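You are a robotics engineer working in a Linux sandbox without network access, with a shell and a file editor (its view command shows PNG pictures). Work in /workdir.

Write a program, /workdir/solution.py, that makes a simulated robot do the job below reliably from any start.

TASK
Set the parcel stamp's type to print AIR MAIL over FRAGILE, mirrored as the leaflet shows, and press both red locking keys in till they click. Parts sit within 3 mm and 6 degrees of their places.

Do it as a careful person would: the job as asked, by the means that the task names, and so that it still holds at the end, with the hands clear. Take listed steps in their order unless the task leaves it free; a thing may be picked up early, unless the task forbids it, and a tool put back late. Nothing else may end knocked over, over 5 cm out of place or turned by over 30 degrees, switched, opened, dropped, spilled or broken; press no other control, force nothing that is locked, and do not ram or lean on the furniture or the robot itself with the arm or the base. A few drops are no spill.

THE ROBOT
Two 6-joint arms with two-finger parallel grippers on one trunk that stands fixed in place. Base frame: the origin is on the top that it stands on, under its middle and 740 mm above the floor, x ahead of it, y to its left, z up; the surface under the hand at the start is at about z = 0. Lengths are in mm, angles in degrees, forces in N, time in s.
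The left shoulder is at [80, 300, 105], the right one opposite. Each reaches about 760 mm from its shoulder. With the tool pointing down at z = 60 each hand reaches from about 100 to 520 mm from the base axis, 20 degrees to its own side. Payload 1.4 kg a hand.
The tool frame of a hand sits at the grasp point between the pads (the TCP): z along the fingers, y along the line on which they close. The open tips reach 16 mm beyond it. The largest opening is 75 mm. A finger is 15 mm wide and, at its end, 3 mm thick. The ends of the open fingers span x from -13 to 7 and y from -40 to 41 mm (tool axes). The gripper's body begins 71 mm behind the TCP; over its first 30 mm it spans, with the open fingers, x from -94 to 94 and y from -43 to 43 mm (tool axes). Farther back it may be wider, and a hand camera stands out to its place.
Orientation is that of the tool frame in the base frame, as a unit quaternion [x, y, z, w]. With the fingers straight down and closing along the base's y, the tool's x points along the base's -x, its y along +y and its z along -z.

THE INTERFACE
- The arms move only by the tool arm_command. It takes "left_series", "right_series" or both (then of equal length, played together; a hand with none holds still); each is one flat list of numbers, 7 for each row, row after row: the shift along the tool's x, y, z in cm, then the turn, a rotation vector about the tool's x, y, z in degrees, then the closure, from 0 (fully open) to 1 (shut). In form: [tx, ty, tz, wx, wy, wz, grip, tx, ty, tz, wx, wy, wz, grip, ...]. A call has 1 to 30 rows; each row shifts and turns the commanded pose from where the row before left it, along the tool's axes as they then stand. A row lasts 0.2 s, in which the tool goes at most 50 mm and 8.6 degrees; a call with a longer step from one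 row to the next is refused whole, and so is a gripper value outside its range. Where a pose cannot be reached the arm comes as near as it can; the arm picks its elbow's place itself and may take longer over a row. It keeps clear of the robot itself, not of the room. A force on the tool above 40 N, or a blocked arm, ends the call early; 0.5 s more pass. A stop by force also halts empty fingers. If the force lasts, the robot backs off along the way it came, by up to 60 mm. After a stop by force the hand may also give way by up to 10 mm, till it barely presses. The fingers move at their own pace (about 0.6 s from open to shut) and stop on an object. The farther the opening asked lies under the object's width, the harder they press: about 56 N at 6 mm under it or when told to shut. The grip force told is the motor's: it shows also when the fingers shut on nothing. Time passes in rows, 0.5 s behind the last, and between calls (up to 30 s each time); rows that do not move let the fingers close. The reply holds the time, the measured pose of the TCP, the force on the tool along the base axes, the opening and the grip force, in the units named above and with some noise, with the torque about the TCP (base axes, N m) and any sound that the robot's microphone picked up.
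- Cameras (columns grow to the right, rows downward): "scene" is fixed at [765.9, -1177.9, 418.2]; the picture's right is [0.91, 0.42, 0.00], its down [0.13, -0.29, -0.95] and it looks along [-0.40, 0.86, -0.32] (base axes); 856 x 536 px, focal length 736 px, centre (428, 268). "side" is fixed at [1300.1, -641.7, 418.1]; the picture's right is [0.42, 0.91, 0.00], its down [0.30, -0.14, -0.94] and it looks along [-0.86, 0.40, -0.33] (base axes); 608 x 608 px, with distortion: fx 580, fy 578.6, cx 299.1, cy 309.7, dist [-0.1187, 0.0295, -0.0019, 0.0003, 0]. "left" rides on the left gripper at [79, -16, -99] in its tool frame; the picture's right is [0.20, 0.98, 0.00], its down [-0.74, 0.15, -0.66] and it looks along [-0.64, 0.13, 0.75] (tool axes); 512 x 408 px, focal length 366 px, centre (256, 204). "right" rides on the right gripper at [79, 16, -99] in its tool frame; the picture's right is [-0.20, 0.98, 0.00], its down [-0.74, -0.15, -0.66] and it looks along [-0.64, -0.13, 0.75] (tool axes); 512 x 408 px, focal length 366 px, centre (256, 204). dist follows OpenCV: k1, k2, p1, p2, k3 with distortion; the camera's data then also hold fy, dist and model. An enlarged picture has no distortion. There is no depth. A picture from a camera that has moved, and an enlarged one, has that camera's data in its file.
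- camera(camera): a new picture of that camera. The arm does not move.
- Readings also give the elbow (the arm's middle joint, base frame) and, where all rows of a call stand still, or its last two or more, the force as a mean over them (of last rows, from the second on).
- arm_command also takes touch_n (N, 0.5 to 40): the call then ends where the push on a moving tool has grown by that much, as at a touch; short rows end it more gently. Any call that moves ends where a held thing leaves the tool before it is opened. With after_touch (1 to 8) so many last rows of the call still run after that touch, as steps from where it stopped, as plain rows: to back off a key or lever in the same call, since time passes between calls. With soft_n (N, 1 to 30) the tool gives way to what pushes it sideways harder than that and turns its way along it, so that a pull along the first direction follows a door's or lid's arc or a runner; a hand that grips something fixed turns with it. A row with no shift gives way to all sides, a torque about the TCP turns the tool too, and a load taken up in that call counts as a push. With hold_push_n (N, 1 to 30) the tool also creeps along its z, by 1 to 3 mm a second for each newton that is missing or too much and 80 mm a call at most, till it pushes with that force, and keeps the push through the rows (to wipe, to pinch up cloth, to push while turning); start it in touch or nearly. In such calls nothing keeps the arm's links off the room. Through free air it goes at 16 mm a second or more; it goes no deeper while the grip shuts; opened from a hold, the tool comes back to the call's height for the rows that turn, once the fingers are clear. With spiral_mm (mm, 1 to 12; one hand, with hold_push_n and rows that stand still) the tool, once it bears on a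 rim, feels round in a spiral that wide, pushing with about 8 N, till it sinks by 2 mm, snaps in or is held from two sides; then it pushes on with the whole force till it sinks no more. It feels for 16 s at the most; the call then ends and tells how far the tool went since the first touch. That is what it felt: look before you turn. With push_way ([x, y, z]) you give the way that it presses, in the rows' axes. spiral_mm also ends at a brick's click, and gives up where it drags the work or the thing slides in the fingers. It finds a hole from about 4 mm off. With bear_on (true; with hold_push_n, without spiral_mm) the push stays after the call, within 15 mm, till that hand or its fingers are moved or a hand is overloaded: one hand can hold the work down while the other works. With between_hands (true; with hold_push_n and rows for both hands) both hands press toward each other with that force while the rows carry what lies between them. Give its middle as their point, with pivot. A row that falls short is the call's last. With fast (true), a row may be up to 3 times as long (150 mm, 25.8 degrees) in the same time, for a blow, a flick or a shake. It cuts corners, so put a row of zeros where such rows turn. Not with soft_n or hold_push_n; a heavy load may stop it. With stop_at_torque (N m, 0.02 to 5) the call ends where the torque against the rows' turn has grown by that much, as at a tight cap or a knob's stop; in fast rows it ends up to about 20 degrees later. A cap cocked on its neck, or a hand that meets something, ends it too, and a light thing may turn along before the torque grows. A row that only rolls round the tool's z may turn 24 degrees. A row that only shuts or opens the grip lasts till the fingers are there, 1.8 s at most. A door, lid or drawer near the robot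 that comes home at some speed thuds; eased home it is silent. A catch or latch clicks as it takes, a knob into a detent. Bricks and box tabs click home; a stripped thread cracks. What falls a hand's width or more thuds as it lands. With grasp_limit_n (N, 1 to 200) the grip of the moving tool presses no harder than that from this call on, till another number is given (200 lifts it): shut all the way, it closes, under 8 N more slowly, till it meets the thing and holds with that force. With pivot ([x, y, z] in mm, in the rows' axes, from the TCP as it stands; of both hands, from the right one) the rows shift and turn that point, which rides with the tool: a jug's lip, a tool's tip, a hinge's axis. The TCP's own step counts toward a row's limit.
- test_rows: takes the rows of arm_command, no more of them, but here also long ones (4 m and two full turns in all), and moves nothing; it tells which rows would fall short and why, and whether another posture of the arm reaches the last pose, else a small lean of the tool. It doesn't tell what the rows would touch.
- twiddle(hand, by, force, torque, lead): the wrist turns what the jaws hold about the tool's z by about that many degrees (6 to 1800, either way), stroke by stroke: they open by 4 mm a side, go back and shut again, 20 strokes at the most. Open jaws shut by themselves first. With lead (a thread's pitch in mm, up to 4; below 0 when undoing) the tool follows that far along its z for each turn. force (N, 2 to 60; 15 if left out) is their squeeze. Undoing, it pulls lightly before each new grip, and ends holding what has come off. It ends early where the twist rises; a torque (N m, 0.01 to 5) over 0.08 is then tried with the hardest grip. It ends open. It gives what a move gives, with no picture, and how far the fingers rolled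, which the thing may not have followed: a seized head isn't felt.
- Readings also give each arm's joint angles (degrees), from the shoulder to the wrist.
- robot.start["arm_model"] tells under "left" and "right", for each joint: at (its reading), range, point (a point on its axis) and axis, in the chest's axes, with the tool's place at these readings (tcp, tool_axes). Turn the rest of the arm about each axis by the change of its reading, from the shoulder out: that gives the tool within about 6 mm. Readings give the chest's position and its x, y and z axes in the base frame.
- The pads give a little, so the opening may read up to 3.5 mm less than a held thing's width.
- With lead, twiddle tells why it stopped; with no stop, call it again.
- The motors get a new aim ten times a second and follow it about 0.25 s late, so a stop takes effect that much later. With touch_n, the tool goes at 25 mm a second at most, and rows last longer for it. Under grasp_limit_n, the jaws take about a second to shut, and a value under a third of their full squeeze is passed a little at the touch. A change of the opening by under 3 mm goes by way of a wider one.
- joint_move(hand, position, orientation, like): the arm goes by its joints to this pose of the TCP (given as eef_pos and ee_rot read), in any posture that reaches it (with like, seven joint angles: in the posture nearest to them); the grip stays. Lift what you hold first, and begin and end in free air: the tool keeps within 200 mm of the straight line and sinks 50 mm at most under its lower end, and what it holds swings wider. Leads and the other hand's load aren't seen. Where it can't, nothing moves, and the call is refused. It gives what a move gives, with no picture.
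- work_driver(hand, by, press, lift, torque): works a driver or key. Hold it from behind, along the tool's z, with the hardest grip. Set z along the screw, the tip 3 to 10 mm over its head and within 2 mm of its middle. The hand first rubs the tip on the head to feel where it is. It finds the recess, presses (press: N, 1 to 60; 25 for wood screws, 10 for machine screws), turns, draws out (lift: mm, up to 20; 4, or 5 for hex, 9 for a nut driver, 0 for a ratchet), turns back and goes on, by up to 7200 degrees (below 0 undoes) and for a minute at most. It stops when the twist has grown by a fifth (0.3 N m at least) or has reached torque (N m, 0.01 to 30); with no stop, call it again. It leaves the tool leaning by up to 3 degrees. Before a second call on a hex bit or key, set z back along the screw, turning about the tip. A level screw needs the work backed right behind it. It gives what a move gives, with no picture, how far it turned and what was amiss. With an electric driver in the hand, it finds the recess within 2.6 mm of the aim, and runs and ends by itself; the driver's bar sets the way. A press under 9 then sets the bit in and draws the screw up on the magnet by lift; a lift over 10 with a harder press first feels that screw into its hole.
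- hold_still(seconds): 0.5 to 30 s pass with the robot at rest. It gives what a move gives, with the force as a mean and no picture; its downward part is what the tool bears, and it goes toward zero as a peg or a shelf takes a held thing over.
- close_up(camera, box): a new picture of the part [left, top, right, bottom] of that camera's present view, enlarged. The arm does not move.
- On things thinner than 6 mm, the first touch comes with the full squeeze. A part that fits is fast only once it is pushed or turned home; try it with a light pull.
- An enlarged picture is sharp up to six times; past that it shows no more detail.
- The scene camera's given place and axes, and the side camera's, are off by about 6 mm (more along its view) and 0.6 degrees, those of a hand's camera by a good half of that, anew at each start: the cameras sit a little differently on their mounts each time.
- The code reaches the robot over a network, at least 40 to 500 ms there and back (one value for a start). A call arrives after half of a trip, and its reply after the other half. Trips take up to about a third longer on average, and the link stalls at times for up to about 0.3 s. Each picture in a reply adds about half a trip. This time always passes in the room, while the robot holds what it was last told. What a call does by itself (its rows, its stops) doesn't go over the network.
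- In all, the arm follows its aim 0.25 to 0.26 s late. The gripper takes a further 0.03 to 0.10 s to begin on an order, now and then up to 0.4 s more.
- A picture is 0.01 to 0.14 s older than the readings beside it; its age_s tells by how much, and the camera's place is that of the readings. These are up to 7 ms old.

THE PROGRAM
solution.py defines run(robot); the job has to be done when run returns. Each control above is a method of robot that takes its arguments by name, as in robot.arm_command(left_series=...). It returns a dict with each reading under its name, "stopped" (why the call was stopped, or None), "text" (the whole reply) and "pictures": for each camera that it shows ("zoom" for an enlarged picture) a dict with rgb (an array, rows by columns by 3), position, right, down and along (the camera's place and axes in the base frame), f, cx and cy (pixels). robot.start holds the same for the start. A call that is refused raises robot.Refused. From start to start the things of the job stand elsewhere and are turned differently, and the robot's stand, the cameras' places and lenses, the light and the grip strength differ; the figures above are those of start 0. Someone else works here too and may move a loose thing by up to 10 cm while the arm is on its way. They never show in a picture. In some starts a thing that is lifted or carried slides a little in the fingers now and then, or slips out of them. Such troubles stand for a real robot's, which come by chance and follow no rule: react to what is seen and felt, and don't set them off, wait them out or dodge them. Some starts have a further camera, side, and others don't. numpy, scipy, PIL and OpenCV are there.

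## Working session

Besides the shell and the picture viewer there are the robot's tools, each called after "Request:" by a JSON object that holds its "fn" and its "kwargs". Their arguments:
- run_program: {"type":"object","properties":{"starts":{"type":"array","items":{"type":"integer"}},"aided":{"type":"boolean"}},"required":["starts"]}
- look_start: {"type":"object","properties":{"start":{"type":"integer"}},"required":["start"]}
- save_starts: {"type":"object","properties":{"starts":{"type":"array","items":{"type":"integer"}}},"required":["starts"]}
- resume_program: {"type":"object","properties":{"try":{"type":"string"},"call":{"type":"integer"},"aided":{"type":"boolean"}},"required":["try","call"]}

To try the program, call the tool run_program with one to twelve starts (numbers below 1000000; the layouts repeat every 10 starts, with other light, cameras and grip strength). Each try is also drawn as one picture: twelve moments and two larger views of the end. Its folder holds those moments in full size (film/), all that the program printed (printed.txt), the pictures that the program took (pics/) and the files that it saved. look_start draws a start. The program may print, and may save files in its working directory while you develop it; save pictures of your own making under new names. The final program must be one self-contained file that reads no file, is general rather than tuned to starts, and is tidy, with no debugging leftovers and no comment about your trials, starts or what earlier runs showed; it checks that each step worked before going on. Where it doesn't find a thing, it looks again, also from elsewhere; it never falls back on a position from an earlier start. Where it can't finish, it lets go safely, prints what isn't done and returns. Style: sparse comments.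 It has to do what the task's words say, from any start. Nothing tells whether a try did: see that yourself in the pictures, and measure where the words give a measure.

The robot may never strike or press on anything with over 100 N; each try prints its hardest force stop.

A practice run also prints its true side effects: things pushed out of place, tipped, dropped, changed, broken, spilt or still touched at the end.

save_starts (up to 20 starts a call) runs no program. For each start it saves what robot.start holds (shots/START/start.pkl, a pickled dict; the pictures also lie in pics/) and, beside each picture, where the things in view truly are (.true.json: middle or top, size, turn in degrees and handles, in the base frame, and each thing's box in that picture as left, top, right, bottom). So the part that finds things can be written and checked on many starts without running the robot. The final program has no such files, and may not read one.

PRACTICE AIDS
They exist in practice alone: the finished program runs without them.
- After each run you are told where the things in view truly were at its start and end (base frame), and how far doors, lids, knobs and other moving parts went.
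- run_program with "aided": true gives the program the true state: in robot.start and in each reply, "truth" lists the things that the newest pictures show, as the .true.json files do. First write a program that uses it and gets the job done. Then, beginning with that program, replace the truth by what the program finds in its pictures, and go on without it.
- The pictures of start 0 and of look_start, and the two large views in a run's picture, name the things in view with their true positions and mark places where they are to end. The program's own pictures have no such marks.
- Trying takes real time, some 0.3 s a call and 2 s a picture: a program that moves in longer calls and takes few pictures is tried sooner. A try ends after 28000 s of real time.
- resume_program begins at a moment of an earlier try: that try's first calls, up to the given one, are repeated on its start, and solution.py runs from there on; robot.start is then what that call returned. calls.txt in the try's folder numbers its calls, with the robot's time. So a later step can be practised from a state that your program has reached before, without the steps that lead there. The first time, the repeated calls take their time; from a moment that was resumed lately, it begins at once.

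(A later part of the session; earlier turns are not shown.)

View /workdir/runs/003_start9/pics/004_zoom.png

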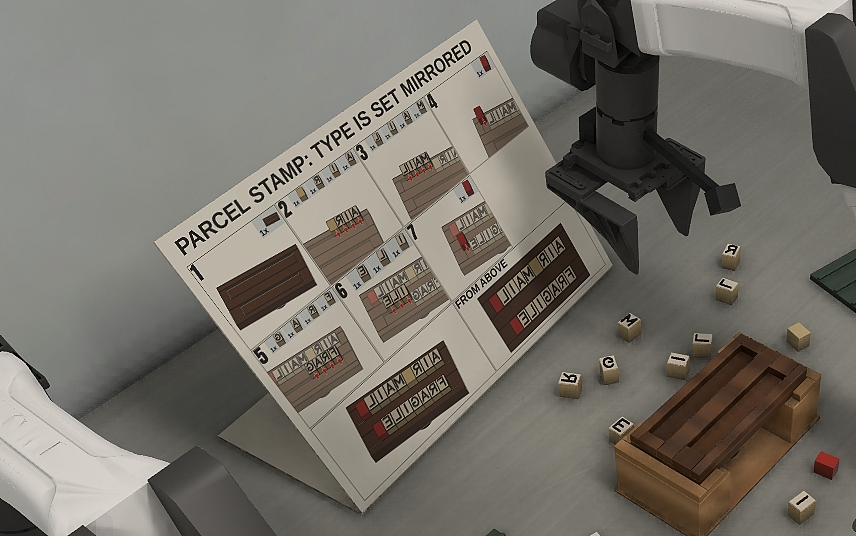

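View /workdir/runs/003_start9/pics/001_zoom.png

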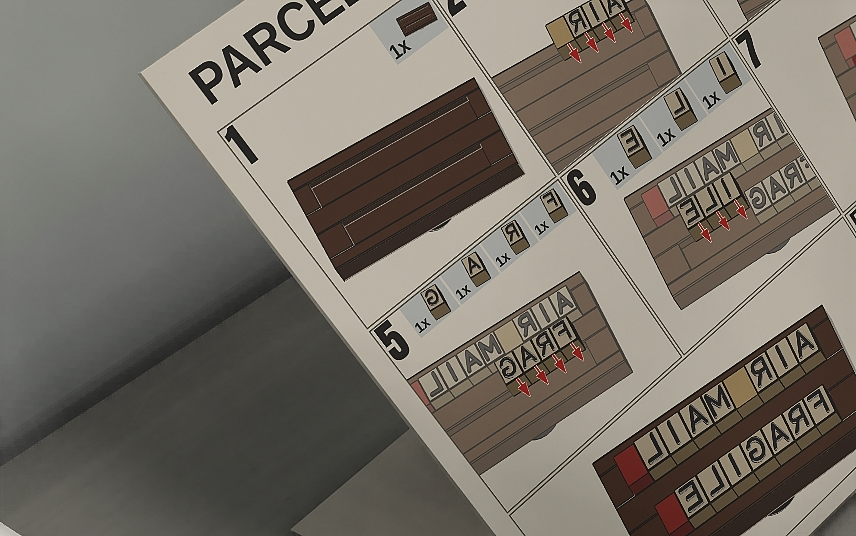

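View /workdir/runs/003_start9/pics/002_zoom.png

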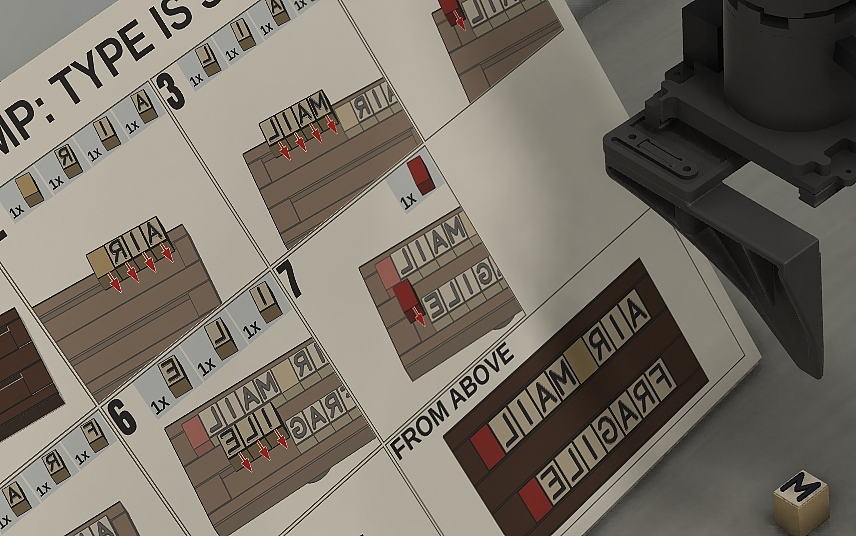

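View /workdir/runs/003_start9/pics/007_zoom.png

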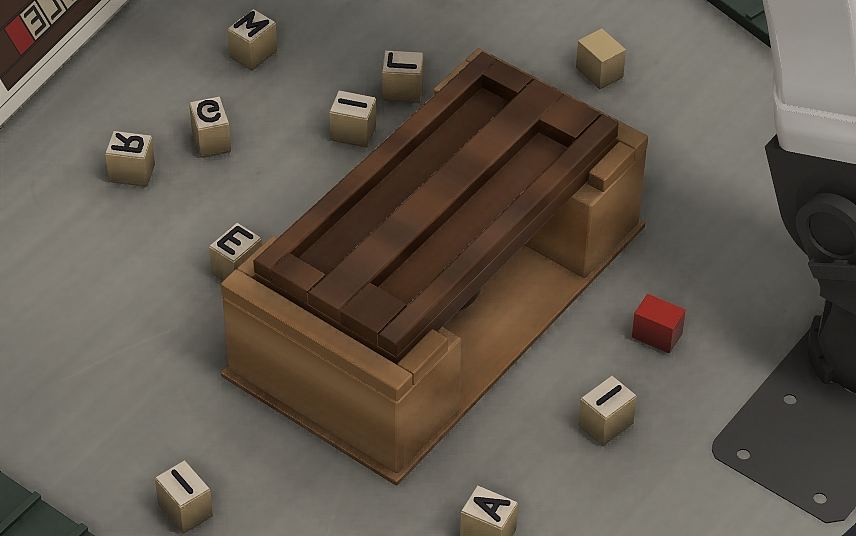

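View /workdir/runs/003_start9/film.png

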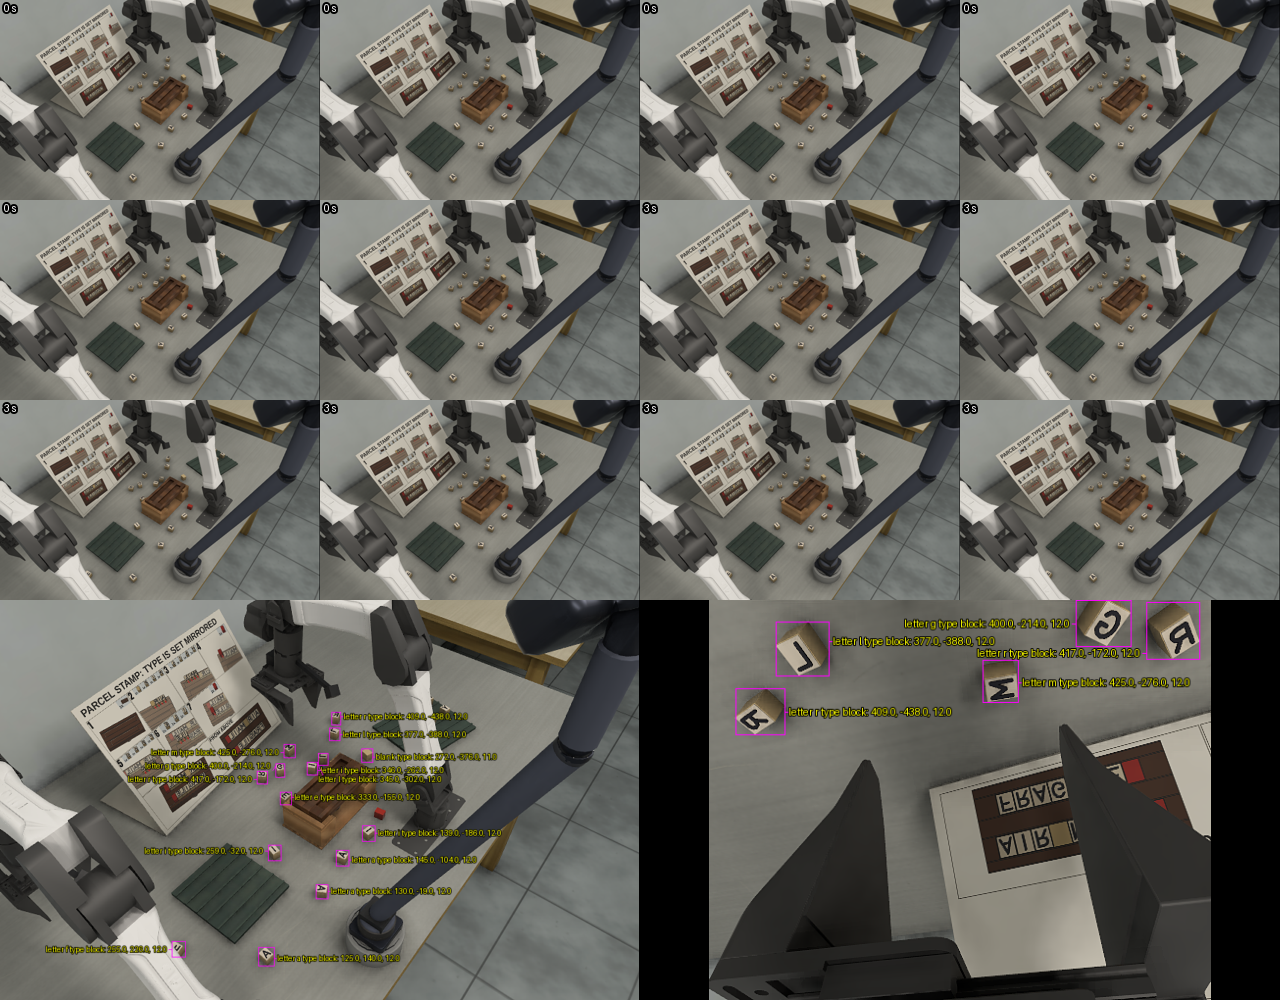

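```bash
cd /workdir; python3 -c "
import pickle,numpy as np
for s in range(20):
    d=pickle.load(open(f'shots/{s}/start.pkl','rb'))
    print(s,[(c,p['rgb'].shape[:2],p['f'],p['cx'],p['cy'],'dist' in p) for c,p in d['pictures'].items() if c!='left'], d['pictures']['scene']['position'])
" | head -20
cat > solution.py <<'EOF'
import numpy as np, time
def run(robot):
    def show(tag, r, t0):
        print(tag, 'clock', r.get('clock'), r.get('right_eef_pos'), r.get('right_ee_rot'), r.get('right_wrist_force'), r.get('right_opening'), r.get('right_joint angles'), r['stopped'], list(r.get('pictures',{})), 'real %.1f'%(time.time()-t0))
    def cmd(tag, rows, **k):
        t0=time.time()
        r = robot.arm_command(right_series=[float(x) for row in rows for x in row], **k)
        show(tag, r, t0)
        return r
    r=cmd('zero', [[0,0,0,0,0,0,0]])
    print(r['text'])
    cmd('zero', [[0,0,0,0,0,0,0]])
    cmd('back50', [[2.5,0,0,0,0,0,0]]*2)
    cmd('zero', [[0,0,0,0,0,0,0]])
    cmd('zero', [[0,0,0,0,0,0,0]]*5)
    for i in range(6): cmd('y+1', [[0,0.1,0,0,0,0,0]])
    for i in range(6): cmd('y-1', [[0,-0.1,0,0,0,0,0]])
    for i in range(6): cmd('x+1', [[0.1,0,0,0,0,0,0]])
    for i in range(6): cmd('x-1', [[-0.1,0,0,0,0,0,0]])
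    for i in range(6): cmd('z+1', [[0,0,0.1,0,0,0,0]])
    for i in range(6): cmd('z-1', [[0,0,-0.1,0,0,0,0]])
    t0=time.time(); r=robot.hold_still(seconds=1); show('hold',r,t0)
    t0=time.time(); r=robot.joint_move(hand='right',position=[300,-300,130],orientation=[0,1,0,0]); show('jm',r,t0); print(r['text'])
    t0=time.time(); r=robot.joint_move(hand='right',position=[301,-300,130],orientation=[0,1,0,0]); show('jm',r,t0)
    t0=time.time(); r=robot.joint_move(hand='right',position=[301,-302,130],orientation=[0,1,0,0]); show('jm',r,t0)
    cmd('zero', [[0,0,0,0,0,0,0]])
    t0=time.time(); r=robot.test_rows(right_series=[-30,0,0,0,0,0,0]); print(r, time.time()-t0)
    t0=time.time(); r=robot.camera(camera='right'); show('cam',r,t0)
EOF
```

```text
0 [('scene', (536, 856), 736.3, 428.0, 268.0, False), ('right', (408, 512), 365.7, 256.0, 204.0, False), ('side', (608, 608), 580.0, 299.1, 309.7, True)] [  765.9 -1177.9   418.2]
1 [('scene', (536, 856), 615.2, 428.0, 268.0, False), ('right', (408, 512), 365.7, 256.0, 204.0, False), ('side', (608, 608), 622.0, 299.1, 309.7, True)] [-75.5 311.8 824.4]
2 [('scene', (536, 856), 677.1, 428.0, 268.0, False), ('right', (408, 512), 365.7, 256.0, 204.0, False), ('side', (608, 608), 721.9, 299.1, 309.7, True)] [ 528.7 -963.3  959.3]
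3 [('scene', (536, 856), 736.3, 428.0, 268.0, False), ('right', (408, 512), 365.7, 256.0, 204.0, False), ('side', (608, 608), 517.8, 299.1, 309.7, True)] [-480.5 -528.6  775.3]
4 [('scene', (536, 856), 674.0, 428.0, 268.0, False), ('right', (408, 512), 365.7, 256.0, 204.0, False), ('side', (608, 608), 624.9, 299.1, 309.7, True)] [ 760.  -951.9  718.9]
5 [('scene', (536, 856), 696.6, 428.0, 268.0, False), ('right', (408, 512), 365.7, 256.0, 204.0, False), ('side', (608, 608), 596.0, 299.1, 309.7, True)] [  40.1 -214.5 1110. ]
6 [('scene', (536, 856), 683.2, 428.0, 268.0, False), ('right', (408, 512), 365.7, 256.0, 204.0, False), ('side', (608, 608), 672.1, 299.1, 309.7, True)] [ 532.7 -241.3 1152.3]
7 [('scene', (536, 856), 619.5, 428.0, 268.0, False), ('right', (408, 512), 365.7, 256.0, 204.0, False), ('side', (608, 608), 716.0, 299.1, 309.7, True)] [-212.   178.5  794. ]
8 [('scene', (536, 856), 701.3, 428.0, 268.0, False), ('right', (408, 512), 365.7, 256.0, 204.0, False), ('side', (608, 608), 514.3, 299.1, 309.7, True)] [-62.3 426.  922.7]
9 [('scene', (536, 856), 708.9, 428.0, 268.0, False), ('right', (408, 512), 365.7, 256.0, 204.0, False), ('side', (608, 608), 721.9, 299.1, 309.7, True)] [-192.7  402.3  864. ]
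10 [('scene', (536, 856), 736.3, 428.0, 268.0, False), ('right', (408, 512), 365.7, 256.0, 204.0, False), ('side', (608, 608), 458.3, 299.1, 309.7, True)] [  833.9 -1110.9   533.4]
11 [('scene', (536, 856), 633.3, 428.0, 268.0, False), ('right', (408, 512), 365.7, 256.0, 204.0, False), ('side', (608, 608), 721.9, 299.1, 309.7, True)] [-95.8 214.  872.3]
12 [('scene', (536, 856), 736.3, 428.0, 268.0, False), ('right', (408, 512), 365.7, 256.0, 204.0, False), ('side', (608, 608), 726.3, 299.1, 309.7, True)] [  570.  -1157.3   702.5]
13 [('scene', (536, 856), 685.2, 428.0, 268.0, False), ('right', (408, 512), 365.7, 256.0, 204.0, False), ('side', (608, 608), 721.9, 299.1, 309.7, True)] [  611.5 -1137.8   709.2]
14 [('scene', (536, 856), 736.3, 428.0, 268.0, False), ('right', (408, 512), 365.7, 256.0, 204.0, False), ('side', (608, 608), 628.3, 299.1, 309.7, True)] [  509.8 -1191.6  1094.8]
15 [('scene', (536, 856), 704.2, 428.0, 268.0, False), ('right', (408, 512), 365.7, 256.0, 204.0, False), ('side', (608, 608), 721.9, 299.1, 309.7, True)] [ 624.3  -92.8 1165.2]
16 [('scene', (536, 856), 736.3, 428.0, 268.0, False), ('right', (408, 512), 365.7, 256.0, 204.0, False), ('side', (608, 608), 721.9, 299.1, 309.7, True)] [  878.3 -1194.4   862.2]
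17 [('scene', (536, 856), 717.6, 428.0, 268.0, False), ('right', (408, 512), 365.7, 256.0, 204.0, False), ('side', (608, 608), 651.4, 299.1, 309.7, True)] [ 401.3    5.7 1114.8]
18 [('scene', (536, 856), 691.1, 428.0, 268.0, False), ('right', (408, 512), 365.7, 256.0, 204.0, False), ('side', (608, 608), 712.4, 299.1, 309.7, True)] [  95.8  372.2 1007.5]
19 [('scene', (536, 856), 736.3, 428.0, 268.0, False), ('right', (408, 512), 365.7, 256.0, 204.0, False), ('side', (608, 608), 598.4, 299.1, 309.7, True)] [-326.3  300.4  847.3]
```

Request:
{"fn": "run_program", "kwargs": {"starts": [0]}}

```text
start 0: the program ran to its end; ended at 42 s after 48 calls; force stops 0; side effects: none; picture: runs/004_start0/film.png
truly, at the start (base frame, mm): letter a type block middle [100.0, -38.0, 12.0], turned -82.0 degrees; letter a type block middle [325.0, 181.0, 12.0], turned 74.0 degrees; letter i type block middle [236.0, -297.0, 12.0], turned 5.0 degrees; letter i type block middle [384.0, -64.0, 12.0], turned 125.0 degrees; letter i type block middle [363.0, -385.0, 12.0], turned 8.0 degrees; letter r type block middle [736.0, -264.0, 12.0], turned -28.0 degrees; letter r type block middle [354.0, -463.0, 12.0], turned 149.0 degrees; blank type block middle [416.0, -588.0, 11.0], turned -126.0 degrees; letter m type block middle [330.0, -331.0, 12.0], turned 155.0 degrees; letter l type block middle [457.0, -196.0, 12.0], turned -30.0 degrees; letter l type block middle [612.0, -231.0, 12.0], turned -49.0 degrees; letter f type block middle [64.0, -161.0, 12.0], turned -7.0 degrees; letter g type block middle [65.0, -82.0, 12.0], turned -13.0 degrees; letter e type block middle [142.0, 84.0, 12.0], turned -81.0 degrees; locking key middle [508.0, -342.0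, 10.0], turned -2.0 degrees; locking key middle [741.0, -504.0, 10.0], turned -115.0 degrees
truly, at the end (base frame, mm): letter a type block middle [100.0, -38.0, 12.0], turned -82.0 degrees; letter a type block middle [325.0, 181.0, 12.0], turned 74.0 degrees; letter i type block middle [236.0, -297.0, 12.0], turned 5.0 degrees; letter i type block middle [384.0, -64.0, 12.0], turned 125.0 degrees; letter i type block middle [363.0, -385.0, 12.0], turned 8.0 degrees; letter r type block middle [736.0, -264.0, 12.0], turned -28.0 degrees; letter r type block middle [354.0, -463.0, 12.0], turned 149.0 degrees; blank type block middle [416.0, -588.0, 11.0], turned -126.0 degrees; letter m type block middle [330.0, -331.0, 12.0], turned 155.0 degrees; letter l type block middle [457.0, -196.0, 12.0], turned -30.0 degrees; letter l type block middle [612.0, -231.0, 12.0], turned -49.0 degrees; letter f type block middle [64.0, -161.0, 12.0], turned -7.0 degrees; letter g type block middle [65.0, -82.0, 12.0], turned -13.0 degrees; letter e type block middle [142.0, 84.0, 12.0], turned -81.0 degrees; locking key middle [508.0, -342.0, 10.0], turned -2.0 degrees; locking key middle [741.0, -504.0, 10.0], turned -115.0 degrees
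 0.7] None [] real 0.3
z-1 clock 34.7 [349.7, -297.3, 128.2] [0.003, 1.0, 0.003, 0.004] [-3.9, 0.0, -2.2] 75.2 [0.3, 13.0, 0.0, 89.2, 77.3, 89.7, 0.7] None [] real 0.4
z-1 clock 35.6 [349.5, -297.6, 128.7] [0.003, 1.0, 0.003, 0.003] [-1.9, 0.5, -2.1] 75.2 [0.3, 13.0, 0.0, 89.1, 77.5, 89.7, 0.6] None [] real 0.4
z-1 clock 36.5 [349.3, -297.5, 130.6] [0.003, 1.0, 0.003, 0.003] [-4.2, -0.2, -1.9] 75.2 [0.2, 13.0, 0.0, 88.7, 77.9, 89.7, 0.7] None [] real 0.4
hold clock 38.2 [349.4, -297.5, 130.7] [0.003, 1.0, 0.003, 0.003] [-1.8, 0.3, -1.9] 75.2 [0.2, 13.0, 0.0, 88.7, 77.9, 89.7, 0.6] None [] real 1.8
jm clock 39.2 [299.8, -299.6, 129.5] [0.001, 1.0, 0.003, 0.0] [2.5, -0.2, 1.8] 75.2 [-0.1, 2.5, 0.0, 101.0, 76.5, 89.7, 0.0] None [] real 0.3
clock: 39.2
left_eef_pos: [397.7, 297.2, 131.9]
left_ee_rot: [-0.002, 1.0, -0.003, 0.0]
left_wrist_force: [0.9, -0.9, -0.4]
left_wrist_torque: [0.01, 0.01, 0.03]
left_opening: 75.1
left_grasp_force: 0.1
left_joint angles: [0.2, 24.8, 0.0, 72.7, 82.5, 89.7, 0.5]
left_elbow: [187.9, 298.1, 343.3]
right_eef_pos: [299.8, -299.6, 129.5]
right_ee_rot: [0.001, 1.0, 0.003, 0.0]
right_wrist_force: [2.5, -0.2, 1.8]
right_wrist_torque: [0.0, 0.01, 0.02]
right_opening: 75.2
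right_grasp_force: 0.0
right_joint angles: [-0.1, 2.5, 0.0, 101.0, 76.5, 89.7, 0.0]
right_elbow: [92.0, -296.7, 369.2]
chest position: [0.0, -0.0, 104.9]
chest axes: [[1.0, 0.0, 0.0], [0.0, 1.0, 0.0], [0.0, 0.0, 1.0]]
jm clock 40.0 [299.6, -299.8, 129.5] [0.002, 1.0, 0.003, -0.001] [-1.4, 0.1, -1.9] 75.2 [-0.1, 2.6, 0.0, 101.0, 76.6, 89.7, 0.0] None [] real 0.4
jm clock 40.9 [300.2, -301.3, 129.8] [0.002, 1.0, 0.003, 0.0] [-3.8, 1.4, -1.8] 75.2 [-0.5, 2.6, 0.0, 100.9, 76.6, 89.7, -0.3] None [] real 0.4
zero clock 41.8 [300.3, -301.3, 129.8] [0.002, 1.0, 0.003, 0.0] [-3.2, 0.1, -1.2] 75.2 [-0.5, 2.6, 0.0, 100.8, 76.6, 89.7, -0.3] None [] real 0.3
{'stopped': None, 'text': 'right hand would fall short: row 1 (row 1: joint 4 at its end (1 is at the shoulder); short by 161.0 mm and 0.0 degrees; no clear posture reaches the last pose from here; it does with the tool turned by [0.0, -30.0, 0.0] degrees about the base axes)', 'right hand would fall short': 'row 1 (row 1: joint 4 at its end (1 is at the shoulder); short by 161.0 mm and 0.0 degrees; no clear posture reaches the last pose from here; it does with the tool turned by [0.0, -30.0, 0.0] degrees about the base axes)', 'pictures': {}} 0.430866003036499
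cam clock None None None None None None None ['right'] real 0.6
```

```bash
cd /workdir; cat runs/004*/printed.txt | cut -c1-260; ls runs/004*/pics | wc -l
```

```text
zero clock 0.9 [398.8, -297.6, 130.8] [0.003, 1.0, 0.003, 0.003] [-0.5, 0.0, 0.3] 75.2 [0.2, 24.9, 0.0, 72.8, 82.1, 89.7, 0.5] None [] real 0.4
clock: 0.9
left_eef_pos: [397.8, 297.2, 131.9]
left_ee_rot: [-0.002, 1.0, -0.003, 0.0]
left_wrist_force: [0.8, 0.5, -0.8]
left_mean force: [0.24, -0.24, 0.3]
left_wrist_torque: [0.01, 0.01, 0.02]
left_opening: 75.1
left_grasp_force: 0.1
left_joint angles: [0.2, 24.8, 0.0, 72.7, 82.5, 89.7, 0.5]
left_elbow: [187.9, 298.1, 343.3]
right_eef_pos: [398.8, -297.6, 130.8]
right_ee_rot: [0.003, 1.0, 0.003, 0.003]
right_wrist_force: [-0.5, 0.0, 0.3]
right_mean force: [-0.62, 0.22, -0.07]
right_wrist_torque: [-0.01, -0.01, 0.02]
right_opening: 75.2
right_grasp_force: 0.1
right_joint angles: [0.2, 24.9, 0.0, 72.8, 82.1, 89.7, 0.5]
right_elbow: [191.3, -300.9, 347.5]
right joints allow a turn about the tool's z of: [120.0, -120.0]
chest position: [0.0, -0.0, 104.9]
chest axes: [[1.0, 0.0, 0.0], [0.0, 1.0, 0.0], [0.0, 0.0, 1.0]]
zero clock 1.7 [398.8, -297.6, 130.8] [0.003, 1.0, 0.003, 0.003] [-0.9, -0.2, -0.4] 75.2 [0.2, 24.9, 0.0, 72.8, 82.1, 89.7, 0.5] None [] real 0.3
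back50 clock 2.8 [348.6, -298.0, 130.3] [0.003, 1.0, 0.003, 0.0] [4.8, -0.1, 2.2] 75.2 [0.2, 13.2, 0.0, 88.6, 78.2, 89.7, 0.5] None [] real 0.5
zero clock 3.6 [347.9, -297.8, 130.2] [0.003, 1.0, 0.003, 0.0] [4.7, 0.2, 1.5] 75.2 [0.2, 13.1, 0.0, 88.7, 78.2, 89.7, 0.5] None [] real 0.4
zero clock 5.3 [347.9, -297.8, 130.2] [0.003, 1.0, 0.003, 0.0] [3.8, 0.0, 1.6] 75.2 [0.2, 13.1, 0.0, 88.8, 78.2, 89.7, 0.5] None [] real 0.5
y+1 clock 6.2 [347.5, -296.9, 130.4] [0.001, 1.0, 0.003, 0.0] [1.8, -1.2, -1.1] 75.2 [0.4, 13.1, 0.0, 88.7, 78.2, 89.7, 0.5] None [] real 0.9
y+1 clock 7.0 [347.8, -296.9, 130.2] [0.001, 1.0, 0.003, 0.0] [2.1, -0.7, -0.5] 75.2 [0.4, 13.1, 0.0, 88.7, 78.1, 89.7, 0.5] None [] real 0.3
y+1 clock 7.9 [348.0, -295.7, 130.2] [0.001, 1.0, 0.003, 0.0] [3.1, -0.4, 0.3] 75.2 [0.6, 13.1, 0.0, 88.8, 78.1, 89.7, 0.7] None [] real 0.3
y+1 clock 8.8 [348.0, -294.3, 130.2] [0.0, 1.0, 0.003, 0.001] [3.6, -0.5, 2.0] 75.2 [0.8, 13.1, 0.0, 88.8, 78.1, 89.7, 0.9] None [] real 0.4
y+1 clock 9.6 [348.1, -293.5, 130.4] [0.0, 1.0, 0.003, 0.001] [0.5, -1.1, -0.8] 75.2 [1.0, 13.1, 0.0, 88.7, 78.1, 89.7, 1.0] None [] real 0.4
y+1 clock 10.5 [348.7, -292.1, 130.8] [0.0, 1.0, 0.003, 0.002] [-1.3, 0.0, -0.2] 75.2 [1.2, 13.1, 0.0, 88.6, 78.1, 89.7, 1.3] None [] real 0.3
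y-1 clock 11.4 [348.9, -292.2, 131.0] [0.001, 1.0, 0.003, 0.002] [1.3, -0.2, 0.5] 75.2 [1.2, 13.1, 0.0, 88.5, 78.1, 89.7, 1.3] None [] real 0.9
y-1 clock 12.2 [348.4, -293.5, 130.7] [0.002, 1.0, 0.003, 0.002] [3.5, 0.5, 1.9] 75.2 [1.0, 13.1, 0.0, 88.6, 78.1, 89.7, 1.2] None [] real 0.3
y-1 clock 13.1 [348.5, -293.9, 130.6] [0.003, 1.0, 0.003, 0.002] [-1.6, 0.4, -1.3] 75.2 [0.9, 13.1, 0.0, 88.6, 78.1, 89.7, 1.2] None [] real 0.4
y-1 clock 14.0 [348.2, -294.6, 130.6] [0.004, 1.0, 0.003, 0.001] [4.0, 0.9, 1.8] 75.2 [0.7, 13.1, 0.0, 88.7, 78.1, 89.7, 1.2] None [] real 0.3
y-1 clock 14.8 [348.6, -295.3, 130.4] [0.004, 1.0, 0.003, 0.001] [0.3, 0.5, 0.2] 75.2 [0.6, 13.1, 0.0, 88.7, 78.1, 89.7, 1.1] None [] real 0.3
y-1 clock 15.7 [348.3, -296.9, 130.5] [0.004, 1.0, 0.003, 0.001] [-2.2, 1.3, -0.9] 75.2 [0.3, 13.1, 0.0, 88.7, 78.1, 89.7, 0.8] None [] real 0.3
x+1 clock 16.6 [348.1, -296.7, 130.5] [0.004, 1.0, 0.003, 0.001] [2.8, -0.9, 1.6] 75.2 [0.4, 13.1, 0.0, 88.7, 78.1, 89.7, 0.8] None [] real 1.0
x+1 clock 17.4 [347.1, -297.0, 130.2] [0.004, 1.0, 0.003, 0.0] [4.0, 0.3, 1.2] 75.2 [0.3, 12.9, 0.0, 89.0, 78.1, 89.7, 0.8] None [] real 0.3
x+1 clock 18.3 [345.6, -296.9, 129.9] [0.004, 1.0, 0.003, -0.001] [3.4, 0.9, 0.9] 75.2 [0.3, 12.6, 0.0, 89.4, 78.0, 89.7, 0.8] None [] real 0.3
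x+1 clock 19.1 [345.3, -297.2, 130.5] [0.004, 1.0, 0.003, 0.001] [4.5, 1.1, 1.6] 75.2 [0.3, 12.4, 0.0, 89.4, 78.0, 89.7, 0.8] None [] real 0.3
x+1 clock 20.0 [344.0, -297.6, 130.3] [0.004, 1.0, 0.003, 0.0] [4.4, -0.2, 1.2] 75.2 [0.3, 12.2, 0.0, 89.8, 78.0, 89.7, 0.8] None [] real 0.4
x+1 clock 20.9 [343.2, -297.3, 130.0] [0.004, 1.0, 0.003, -0.001] [4.2, 0.3, 0.6] 75.2 [0.3, 12.1, 0.0, 90.1, 77.9, 89.7, 0.8] None [] real 0.4
x-1 clock 21.7 [343.2, -297.4, 130.5] [0.004, 1.0, 0.003, 0.0] [-2.0, 0.7, -1.2] 75.2 [0.3, 12.0, 0.0, 90.0, 77.9, 89.7, 0.7] None [] real 0.8
x-1 clock 22.6 [343.3, -297.2, 130.5] [0.004, 1.0, 0.003, 0.0] [-1.8, 1.0, -0.6] 75.2 [0.3, 12.0, 0.0, 90.0, 77.9, 89.7, 0.7] None [] real 0.4
x-1 clock 23.4 [344.5, -297.3, 130.5] [0.004, 1.0, 0.003, 0.001] [-3.5, 0.1, -1.5] 75.2 [0.3, 12.2, 0.0, 89.8, 77.9, 89.7, 0.8] None [] real 0.4
x-1 clock 24.3 [346.4, -297.3, 130.6] [0.004, 1.0, 0.003, 0.002] [-5.2, 0.1, -2.4] 75.2 [0.3, 12.6, 0.0, 89.3, 77.9, 89.7, 0.7] None [] real 0.3
x-1 clock 25.2 [346.7, -297.2, 130.1] [0.004, 1.0, 0.003, 0.001] [-4.0, -0.5, -2.3] 75.2 [0.3, 12.7, 0.0, 89.3, 77.9, 89.7, 0.8] None [] real 0.3
x-1 clock 26.0 [349.1, -297.2, 130.4] [0.004, 1.0, 0.003, 0.003] [-4.4, -0.2, -2.0] 75.2 [0.3, 13.0, 0.0, 88.7, 77.9, 89.7, 0.7] None [] real 0.3
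z+1 clock 26.9 [349.0, -297.1, 130.2] [0.004, 1.0, 0.003, 0.003] [0.6, -0.2, 1.5] 75.2 [0.3, 13.0, 0.0, 88.8, 77.9, 89.7, 0.7] None [] real 1.2
z+1 clock 27.8 [348.4, -297.2, 129.1] [0.004, 1.0, 0.003, 0.002] [1.9, 0.2, 1.3] 75.2 [0.3, 13.0, 0.0, 89.1, 77.7, 89.7, 0.7] None [] real 0.4
z+1 clock 28.6 [348.1, -297.7, 128.7] [0.004, 1.0, 0.003, 0.001] [3.0, 1.0, 2.3] 75.2 [0.2, 13.0, 0.0, 89.2, 77.6, 89.7, 0.6] None [] real 0.4
z+1 clock 29.5 [348.1, -297.8, 127.1] [0.004, 1.0, 0.003, 0.001] [1.4, 0.6, 1.0] 75.2 [0.2, 13.0, 0.0, 89.5, 77.3, 89.7, 0.6] None [] real 0.4
z+1 clock 30.4 [348.3, -297.3, 126.7] [0.003, 1.0, 0.003, 0.001] [1.0, 0.2, 1.4] 75.2 [0.3, 13.0, 0.0, 89.6, 77.2, 89.7, 0.7] None [] real 0.4
z+1 clock 31.3 [347.9, -297.7, 124.8] [0.003, 1.0, 0.003, 0.0] [-3.4, 0.5, -1.8] 75.2 [0.2, 13.0, 0.0, 90.1, 76.9, 89.7, 0.6] None [] real 0.4
z-1 clock 32.2 [348.2, -297.6, 125.0] [0.003, 1.0, 0.003, 0.001] [-2.2, 1.3, -0.9] 75.2 [0.2, 13.0, 0.0, 90.0, 76.9, 89.7, 0.6] None [] real 0.9
z-1 clock 33.0 [348.6, -297.3, 125.7] [0.003, 1.0, 0.003, 0.002] [-2.5, -0.8, -0.7] 75.2 [0.3, 13.0, 0.0, 89.9, 76.9, 89.7, 0.7] None [] real 0.4
z-1 clock 33.9 [349.1, -297.1, 126.9] [0.003, 1.0, 0.003, 0.003] [-2.1, 0.4, -2.7] 75.2 [0.3, 13.0, 0.0, 89.5, 77.1, 89.7, 0.7] None [] real 0.3
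z-1 clock 34.7 [349.7, -297.3, 128.2] [0.003, 1.0, 0.003, 0.004] [-3.9, 0.0, -2.2] 75.2 [0.3, 13.0, 0.0, 89.2, 77.3, 89.7, 0.7] None [] real 0.4
z-1 clock 35.6 [349.5, -297.6, 128.7] [0.003, 1.0, 0.003, 0.003] [-1.9, 0.5, -2.1] 75.2 [0.3, 13.0, 0.0, 89.1, 77.5, 89.7, 0.6] None [] real 0.4
z-1 clock 36.5 [349.3, -297.5, 130.6] [0.003, 1.0, 0.003, 0.003] [-4.2, -0.2, -1.9] 75.2 [0.2, 13.0, 0.0, 88.7, 77.9, 89.7, 0.7] None [] real 0.4
hold clock 38.2 [349.4, -297.5, 130.7] [0.003, 1.0, 0.003, 0.003] [-1.8, 0.3, -1.9] 75.2 [0.2, 13.0, 0.0, 88.7, 77.9, 89.7, 0.6] None [] real 1.8
jm clock 39.2 [299.8, -299.6, 129.5] [0.001, 1.0, 0.003, 0.0] [2.5, -0.2, 1.8] 75.2 [-0.1, 2.5, 0.0, 101.0, 76.5, 89.7, 0.0] None [] real 0.3
clock: 39.2
left_eef_pos: [397.7, 297.2, 131.9]
left_ee_rot: [-0.002, 1.0, -0.003, 0.0]
left_wrist_force: [0.9, -0.9, -0.4]
left_wrist_torque: [0.01, 0.01, 0.03]
left_opening: 75.1
left_grasp_force: 0.1
left_joint angles: [0.2, 24.8, 0.0, 72.7, 82.5, 89.7, 0.5]
left_elbow: [187.9, 298.1, 343.3]
right_eef_pos: [299.8, -299.6, 129.5]
right_ee_rot: [0.001, 1.0, 0.003, 0.0]
right_wrist_force: [2.5, -0.2, 1.8]
right_wrist_torque: [0.0, 0.01, 0.02]
right_opening: 75.2
right_grasp_force: 0.0
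right_joint angles: [-0.1, 2.5, 0.0, 101.0, 76.5, 89.7, 0.0]
right_elbow: [92.0, -296.7, 369.2]
chest position: [0.0, -0.0, 104.9]
chest axes: [[1.0, 0.0, 0.0], [0.0, 1.0, 0.0], [0.0, 0.0, 1.0]]
jm clock 40.0 [299.6, -299.8, 129.5] [0.002, 1.0, 0.003, -0.001] [-1.4, 0.1, -1.9] 75.2 [-0.1, 2.6, 0.0, 101.0, 76.6, 89.7, 0.0] None [] real 0.4
jm clock 40.9 [300.2, -301.3, 129.8] [0.002, 1.0, 0.003, 0.0] [-3.8, 1.4, -1.8] 75.2 [-0.5, 2.6, 0.0, 100.9, 76.6, 89.7, -0.3] None [] real 0.4
zero clock 41.8 [300.3, -301.3, 129.8] [0.002, 1.0, 0.003, 0.0] [-3.2, 0.1, -1.2] 75.2 [-0.5, 2.6, 0.0, 100.8, 76.6, 89.7, -0.3] None [] real 0.3
{'stopped': None, 'text': 'right hand would fall short: row 1 (row 1: joint 4 at its end (1 is at the shoulder); short by 161.0 mm and 0.0 degrees; no clear posture reaches the last pose from here; it does with the tool turned by [0.0, -30.0, 0.0] degrees abou
cam clock None None None None None None None ['right'] real 0.6
10
```

```bash
mkdir -p /workdir/dev; cd /workdir/dev; cat > kin0.py <<'EOF'
import numpy as np, pickle, math
from scipy.spatial.transform import Rotation as Rot
def rv(v): return Rot.from_rotvec(np.radians(v)).as_matrix()
def pose(R,p):
    T=np.eye(4); T[:3,:3]=R; T[:3,3]=p; return T
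def fk_model(m, chest, q):
    T=np.eye(4)
    for i in (0,1,3,4,5,6):
        a=np.array(m['axis'][i]); a/=np.linalg.norm(a); p=np.array(m['point'][i])+chest
        R=rv(a*(q[i]-m['at'][i])); T=T@pose(R,p-R@p)
    return T@pose(np.array(m['tool_axes']).T,np.array(m['tcp'])+chest)
if __name__=='__main__':
    np.set_printoptions(precision=3,suppress=True)
    for s in (0,1,5):
      d=pickle.load(open(f'../shots/{s}/start.pkl','rb'))
      for h in ('right','left'):
        m=d['arm_model'][h]; ch=np.array([0,0,105.])
        # zero config
        T=np.eye(4); q=[0,0,0,90,90,90,0]
        print(s,h)
        for i in (0,1,3,4,5,6):
            a=np.array(m['axis'][i]); a/=np.linalg.norm(a); p=np.array(m['point'][i])+ch
            print('  ',i,T[:3,:3]@p+T[:3,3],T[:3,:3]@a)
            R=rv(a*(q[i]-m['at'][i])); T=T@pose(R,p-R@p)
        print(fk_model(m,ch,q)[:3].ravel())
    m=pickle.load(open(f'../shots/0/start.pkl','rb'))['arm_model']['right']
    print(fk_model(m,ch,[-0.1, 2.5, 0.0, 101.0, 76.5, 89.7, 0.0]))
EOF
python3 kin0.py
```

```text
0 right
   0 [  60.  -300.    64.1] [0. 0. 1.]
   1 [  80.   -299.97  105.  ] [-0.  1.  0.]
   3 [  79.941 -299.958  369.063] [-0.  1.  0.]
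   4 [ 324.932 -299.934  429.054] [-0.  1. -0.]
   5 [ 364.423 -299.973  355.088] [-1. -0. -0.]
   6 [ 324.975 -299.99   319.753] [ 0.  0. -1.]
[  -1.      -0.       0.     281.027   -0.       1.       0.    -299.986
   -0.       0.      -1.     188.733]
0 left
   0 [ 60.  300.   64.1] [ 0.  0. -1.]
   1 [ 80.    299.984 105.   ] [0. 1. 0.]
   3 [ 79.944 299.949 368.979] [0. 1. 0.]
   4 [325.008 300.    429.037] [0. 1. 0.]
   5 [364.47  300.065 355.016] [ 1. -0.  0.]
   6 [324.952 300.003 319.736] [-0. -0.  1.]
[ -1.      0.      0.    280.986  -0.      1.      0.    300.042  -0.
   0.     -1.    188.755]
1 right
   0 [  60.  -300.    64.1] [0. 0. 1.]
   1 [  80.    -299.987  105.   ] [-0.  1.  0.]
   3 [  80.028 -299.976  369.015] [-0.  1. -0.]
   4 [ 325.02  -299.971  429.006] [-0.  1. -0.]
   5 [ 364.491 -300.042  355.05 ] [-1. -0.  0.]
   6 [ 325.022 -299.954  319.704] [-0. -0. -1.]
[  -1.       0.      -0.     281.004   -0.       1.      -0.    -299.976
    0.      -0.      -1.     188.739]
1 left
   0 [ 60.  300.   64.1] [ 0.  0. -1.]
   1 [ 80.    299.994 105.   ] [-0.  1.  0.]
   3 [ 80.008 300.013 369.084] [-0.  1.  0.]
   4 [325.001 299.997 429.033] [-0.  1.  0.]
   5 [364.518 299.985 355.081] [1. 0. 0.]
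   6 [324.982 300.066 319.733] [-0. -0.  1.]
[ -1.      0.      0.    280.981   0.      1.      0.    300.055  -0.
   0.     -1.    188.697]
5 right
   0 [  60.  -300.    64.1] [0. 0. 1.]
   1 [  80.    -299.977  105.   ] [0. 1. 0.]
   3 [  80.001 -299.997  369.077] [ 0.  1. -0.]
   4 [ 324.993 -299.96   429.068] [0. 1. 0.]
   5 [ 364.416 -300.013  355.112] [-1.  0. -0.]
   6 [ 324.987 -300.048  319.766] [ 0.  0. -1.]
[  -1.       0.       0.     280.942    0.       1.       0.    -299.967
   -0.       0.      -1.     188.743]
5 left
   0 [ 60.  300.   64.1] [ 0.  0. -1.]
   1 [ 80.    299.987 105.   ] [0. 1. 0.]
   3 [ 80.026 299.977 369.057] [ 0.  1. -0.]
   4 [325.039 299.971 429.   ] [ 0.  1. -0.]
   5 [364.523 300.043 355.038] [ 1. -0. -0.]
   6 [324.968 300.001 319.7  ] [ 0. -0.  1.]
[ -1.     -0.     -0.    280.964  -0.      1.      0.    300.004   0.
   0.     -1.    188.766]
[[  -1.       0.002    0.     299.782]
 [   0.002    1.       0.005 -299.533]
 [  -0.       0.005   -1.     129.637]
 [   0.       0.       0.       1.   ]]
```

```bash
cd /workdir/dev; cat > core0.py <<'EOF'
import math, time, pickle
import numpy as np, cv2
from scipy.spatial.transform import Rotation
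def rot(v): return Rotation.from_rotvec(np.radians(v)).as_matrix()
def rotvec(R): return np.degrees(Rotation.from_matrix(R).as_rotvec())
def rx(a): return rot([a,0,0])
def ry(a): return rot([0,a,0])
def rz(a): return rot([0,0,a])
def pose(R=np.eye(3),p=(0,0,0)):
    T=np.eye(4); T[:3,:3]=R; T[:3,3]=p; return T
def inv(T): return pose(T[:3,:3].T,-T[:3,:3].T@T[:3,3])
def apply(T,P): return np.asarray(P,float)@T[:3,:3].T+T[:3,3]
DOWN=np.diag([-1.,1,-1])
BASE=np.array([60.,-300,105])
LO=np.array([-148,-88,2,-88,2,-118.]); HI=np.array([173,118,175,88,178,118.])
FORE=math.hypot(245,60); FORE_A=math.degrees(math.atan2(60,245))
def fk(q):
    Y=rz(q[0]); sh=BASE+Y@[20,0,0]
    el=sh+Y@ry(q[1])@[0,0,264]
    w4=el+Y@ry(q[1]+q[2]-90)@[245,0,60]
    P=Y@ry(q[1]+q[2]+q[3]-180)
    W=w4+P@[0,0,-74]
    R=P@rx(90-q[4])@rz(-q[5])@DOWN
    return pose(R,W+R@[44,0,166.3])
def ik(T):
    R=T[:3,:3]; W=T[:3,3]-R@[44,0,166.3]-BASE
    q1=math.degrees(math.atan2(W[1],W[0]))
    b,c,d=Rotation.from_matrix(rz(-q1)@R@DOWN).as_euler('YXZ',degrees=True)
    r=math.hypot(W[0],W[1])-20+74*math.sin(math.radians(b)); z=W[2]+74*math.cos(math.radians(b))
    L=math.hypot(r,z); k=(264**2+L*L-FORE**2)/(2*264*L); m=(264**2+FORE**2-L*L)/(2*264*FORE)
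    if abs(k)>1 or abs(m)>1: return None
    q2=math.degrees(math.atan2(r,z)-math.acos(k)); q3=180-math.degrees(math.acos(m))+FORE_A
    return np.array([q1,q2,q3,b+180-q2-q3,90-c,-d])
def ok(T,m=2):
    q=ik(T); return q is not None and (q>LO+m).all() and (q<HI-m).all()
class Arm:
    def __init__(s,robot):
        s.robot=robot; s.grip=0.; s.log=[]; s.read(robot.start); s.cmd=s.T.copy(); s.n=0
    def read(s,r):
        s.r=r; s.T=pose(Rotation.from_quat(r['right_ee_rot']).as_matrix(),r['right_eef_pos'])
        s.q=np.delete(np.array(r['right_joint angles']),2); s.F=np.array(r['right_wrist_force']); s.open=r['right_opening']
    def play(s,poses,grips=None,**k):
        grips=[s.grip]*len(poses) if grips is None else grips
        for i in range(0,len(poses),30):
            rows=[]
            for T,g in zip(poses[i:i+30],grips[i:i+30]):
                D=inv(s.cmd)@T; rows+=[*(D[:3,3]/10),*rotvec(D[:3,:3]),g]; s.cmd=T; s.grip=g
            r=s.robot.arm_command(right_series=[float(x) for x in rows],**k); s.n+=1; s.read(r)
            s.log.append(('move',s.cmd.copy(),{a:b for a,b in r.items() if a!='pictures'}))
            if r['stopped']:
                print('stopped',r['stopped']); s.cmd=s.T.copy(); break
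        return r
    def line(s,T,mm=45,deg=8,hold=0,**k):
        D=inv(s.cmd)@T; w=rotvec(D[:3,:3]); n=max(1,math.ceil(max(np.linalg.norm(D[:3,3])/mm,np.linalg.norm(w)/deg)))
        return s.play([s.cmd@pose(rot(w*i/n),D[:3,3]*i/n) for i in range(1,n+1)]+[T]*hold,**k)
    def joints(s,T,hold=0):
        a,b=ik(s.cmd),ik(T); n=1
        while True:
            P=[fk(a+(b-a)*i/n) for i in range(n+1)]
            if all(np.linalg.norm((inv(u)@v)[:3,3])<45 and np.linalg.norm(rotvec((inv(u)@v)[:3,:3]))<8.3 for u,v in zip(P,P[1:])): break
            n+=1
        return s.play(P[1:]+[T]*hold)
    def jaws(s,mm,**k): return s.play([s.cmd],[min(1,max(0,1-mm/75))],**k)
    def pic(s,box=None,cam='right',tag=''):
        r=s.robot.camera(camera=cam) if box is None else s.robot.close_up(camera=cam,box=[float(x) for x in box]); s.n+=1
        p=list(r['pictures'].values())[0]
        s.log.append(('pic',tag,s.n,s.T.copy(),s.q.copy(),s.open,{a:b for a,b in p.items() if a!='rgb'},r.get('truth')))
        return p
    def save(s): pickle.dump(s.log,open('log.pkl','wb'))
def tool(p,yaw,tilt=0):
    """yaw: heading of -x_tool; tilt about y_tool, fingers pointing outward for positive"""
    return pose(rz(yaw)@ry(-tilt)@DOWN,p)
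EOF
cat > e2.py <<'EOF'
def run(robot):
    A=Arm(robot)
    A.line(tool([330,-300,150],0))
    C=np.array([385,-245,65.])
    for yaw in (-100,-70,-45,-15,15,45,75,105,125):
        for d,dz in ((30,55),(0,95)):
            for t in (0,5,10,15,20):
                rad=np.array([0.985,0.17,0])
                T=tool(C+[0,0,dz]+rz(yaw)@[d,0,0],yaw); T[:3,:3]=rot(-t*np.cross([0,0,1],rad))@T[:3,:3]
                if ok(T): break
            else: continue
            A.joints(T,hold=2); print(yaw,t,np.round(A.T[:3,3]-T[:3,3],1),np.round(rotvec(A.T[:3,:3]@T[:3,:3].T),1),A.q)
            A.pic(tag=f'{yaw}_{dz}')
            A.pic([0,0,512,408],tag='z1') if yaw==-45 else None
            A.pic([128,0,384,204],tag='z2') if yaw==-45 else None
    A.save()
EOF
cat core0.py e2.py > ../solution.py; python3 -c "
from core0 import *
q=np.array([-0.1, 2.5, 101.0, 76.5, 89.7, 0.0]); print(fk(q).round(3), ik(fk(q)))
import kin0
m=pickle.load(open(f'../shots/0/start.pkl','rb'))['arm_model']['right']
q=np.array([30,40,70,20,60,50.]); print((fk(q)-kin0.fk_model(m,np.array([0,0,105.]),np.insert(q,2,0))).round(3), ik(fk(q)))
"
```

```text
[[-1.00000e+00  2.00000e-03  0.00000e+00  2.99754e+02]
 [ 2.00000e-03  1.00000e+00  5.00000e-03 -2.99548e+02]
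 [ 0.00000e+00  5.00000e-03 -1.00000e+00  1.29599e+02]
 [ 0.00000e+00  0.00000e+00  0.00000e+00  1.00000e+00]] [-1.00000000e-01  2.50000000e+00  1.01000000e+02  7.65000000e+01
  8.97000000e+01 -9.57655765e-15]
[[-0.     0.    -0.    -0.042]
 [ 0.     0.    -0.    -0.045]
 [ 0.    -0.    -0.    -0.121]
 [ 0.     0.     0.     0.   ]] [30. 40. 70. 20. 60. 50.]
```

Request:
{"fn": "run_program", "kwargs": {"starts": [0], "aided": true}}

```text
start 0: the program ran to its end; ended at 38 s after 41 calls; force stops 0; side effects: none; picture: runs/005_start0/film.png
truly, at the start (base frame, mm): letter a type block middle [100.0, -38.0, 12.0], turned -82.0 degrees; letter a type block middle [325.0, 181.0, 12.0], turned 74.0 degrees; letter i type block middle [236.0, -297.0, 12.0], turned 5.0 degrees; letter i type block middle [384.0, -64.0, 12.0], turned 125.0 degrees; letter i type block middle [363.0, -385.0, 12.0], turned 8.0 degrees; letter r type block middle [736.0, -264.0, 12.0], turned -28.0 degrees; letter r type block middle [354.0, -463.0, 12.0], turned 149.0 degrees; blank type block middle [416.0, -588.0, 11.0], turned -126.0 degrees; letter m type block middle [330.0, -331.0, 12.0], turned 155.0 degrees; letter l type block middle [457.0, -196.0, 12.0], turned -30.0 degrees; letter l type block middle [612.0, -231.0, 12.0], turned -49.0 degrees; letter f type block middle [64.0, -161.0, 12.0], turned -7.0 degrees; letter g type block middle [65.0, -82.0, 12.0], turned -13.0 degrees; letter e type block middle [142.0, 84.0, 12.0], turned -81.0 degrees; locking key middle [508.0, -342.0, 10.0], turned -2.0 degrees; locking key middle [741.0, -504.0, 10.0], turned -115.0 degrees
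truly, at the end (base frame, mm): letter a type block middle [100.0, -38.0, 12.0], turned -82.0 degrees; letter a type block middle [325.0, 181.0, 12.0], turned 74.0 degrees; letter a type block middle [253.0, -107.0, 21.0], turned -69.0 degrees; letter i type block middle [236.0, -297.0, 12.0], turned 5.0 degrees; letter i type block middle [384.0, -64.0, 12.0], turned 125.0 degrees; letter i type block middle [363.0, -385.0, 12.0], turned 8.0 degrees; letter r type block middle [736.0, -264.0, 12.0], turned -28.0 degrees; letter r type block middle [354.0, -463.0, 12.0], turned 149.0 degrees; blank type block middle [416.0, -588.0, 11.0], turned -126.0 degrees; letter m type block middle [330.0, -331.0, 12.0], turned 155.0 degrees; letter l type block middle [457.0, -196.0, 12.0], turned -30.0 degrees; letter l type block middle [612.0, -231.0, 12.0], turned -49.0 degrees; letter f type block middle [64.0, -161.0, 12.0], turned -7.0 degrees; letter g type block middle [65.0, -82.0, 12.0], turned -13.0 degrees; letter e type block middle [142.0, 84.0, 12.0], turned -81.0 degrees; locking key middle [508.0, -342.0, 10.0], turned -2.0 degrees
-100 0 [-0.5 -0.2  0.4] [0.  0.2 0.6] [-3.3  9.  95.9 75.3 90.  96.1]
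-100 0 [-0.3 -0.8  0. ] [ 0.1 -0.1  0.3] [  1.9  10.3  85.4  84.2  89.9 101.6]
-70 0 [-0.8  0.1  1.2] [ 0.   0.3 -0. ] [-2.4 17.3 85.5 77.4 90.  67.7]
-70 0 [-0.1 -1.1 -1.2] [0.  0.3 0.4] [ 2.1 15.9 78.7 85.6 90.  71.8]
-45 0 [-0.5  0.   1.4] [ 0.1  0.2 -0.2] [ 0.4 23.6 76.9 79.8 90.  45.6]
-45 5 [ 0.8 -1.4 -0.8] [-0.2 -0.2  0.1] [ 3.5 14.7 79.8 80.3 89.7 48.4]
-15 0 [-0.5 -0.   0.3] [-0.  -0.1 -0.1] [ 5.2 28.5 69.9 81.5 90.  20.3]
-15 5 [-0.4 -1.9 -0.9] [-0.1 -0.   0.3] [ 6.4 17.7 75.6 81.6 89.8 21.1]
15 0 [ 0.  -0.6  0.6] [ 0.1 -0.1 -0.2] [10.4 29.9 67.6 82.3 89.9 -4.4]
15 5 [-1.3 -0.1 -1.9] [ 0.   0.2 -0.1] [10.2 18.5 74.8 81.9 90.  -4.7]
45 0 [-1.5 -0.   0.4] [-0.2  0.2 -0.1] [ 16.   27.1  72.   81.1  90.1 -28.9]
45 5 [-0.3  1.3 -1.6] [ 0.1  0.2 -0. ] [ 13.9  17.1  76.7  81.4  90.2 -31.1]
75 0 [-1.8 -1.1  1.5] [-0.  -0.2 -0.3] [ 20.1  20.4  81.3  78.2  90.1 -54.6]
75 5 [0.5 0.5 0.4] [ 0.1 -0.1 -0.3] [ 16.4  13.2  81.5  80.2  90.5 -58.4]
105 0 [-1.  -0.1  1.4] [-0.1  0.1 -0.2] [ 22.6  12.8  91.2  76.2  90.1 -82.3]
105 0 [ 0.1 -1.3  0.1] [-0.1 -0.2 -0. ] [ 17.1  12.8  82.3  84.8  90.2 -87.7]
125 0 [-0.2 -2.  -0.1] [-0.1  0.1 -0.1] [  22.     7.1   98.2   74.8   90.1 -102.9]
125 0 [ 0.1 -1.5  0.1] [-0.  -0.3 -0.1] [  16.7    9.2   86.7   83.8   90.1 -108.2]
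```

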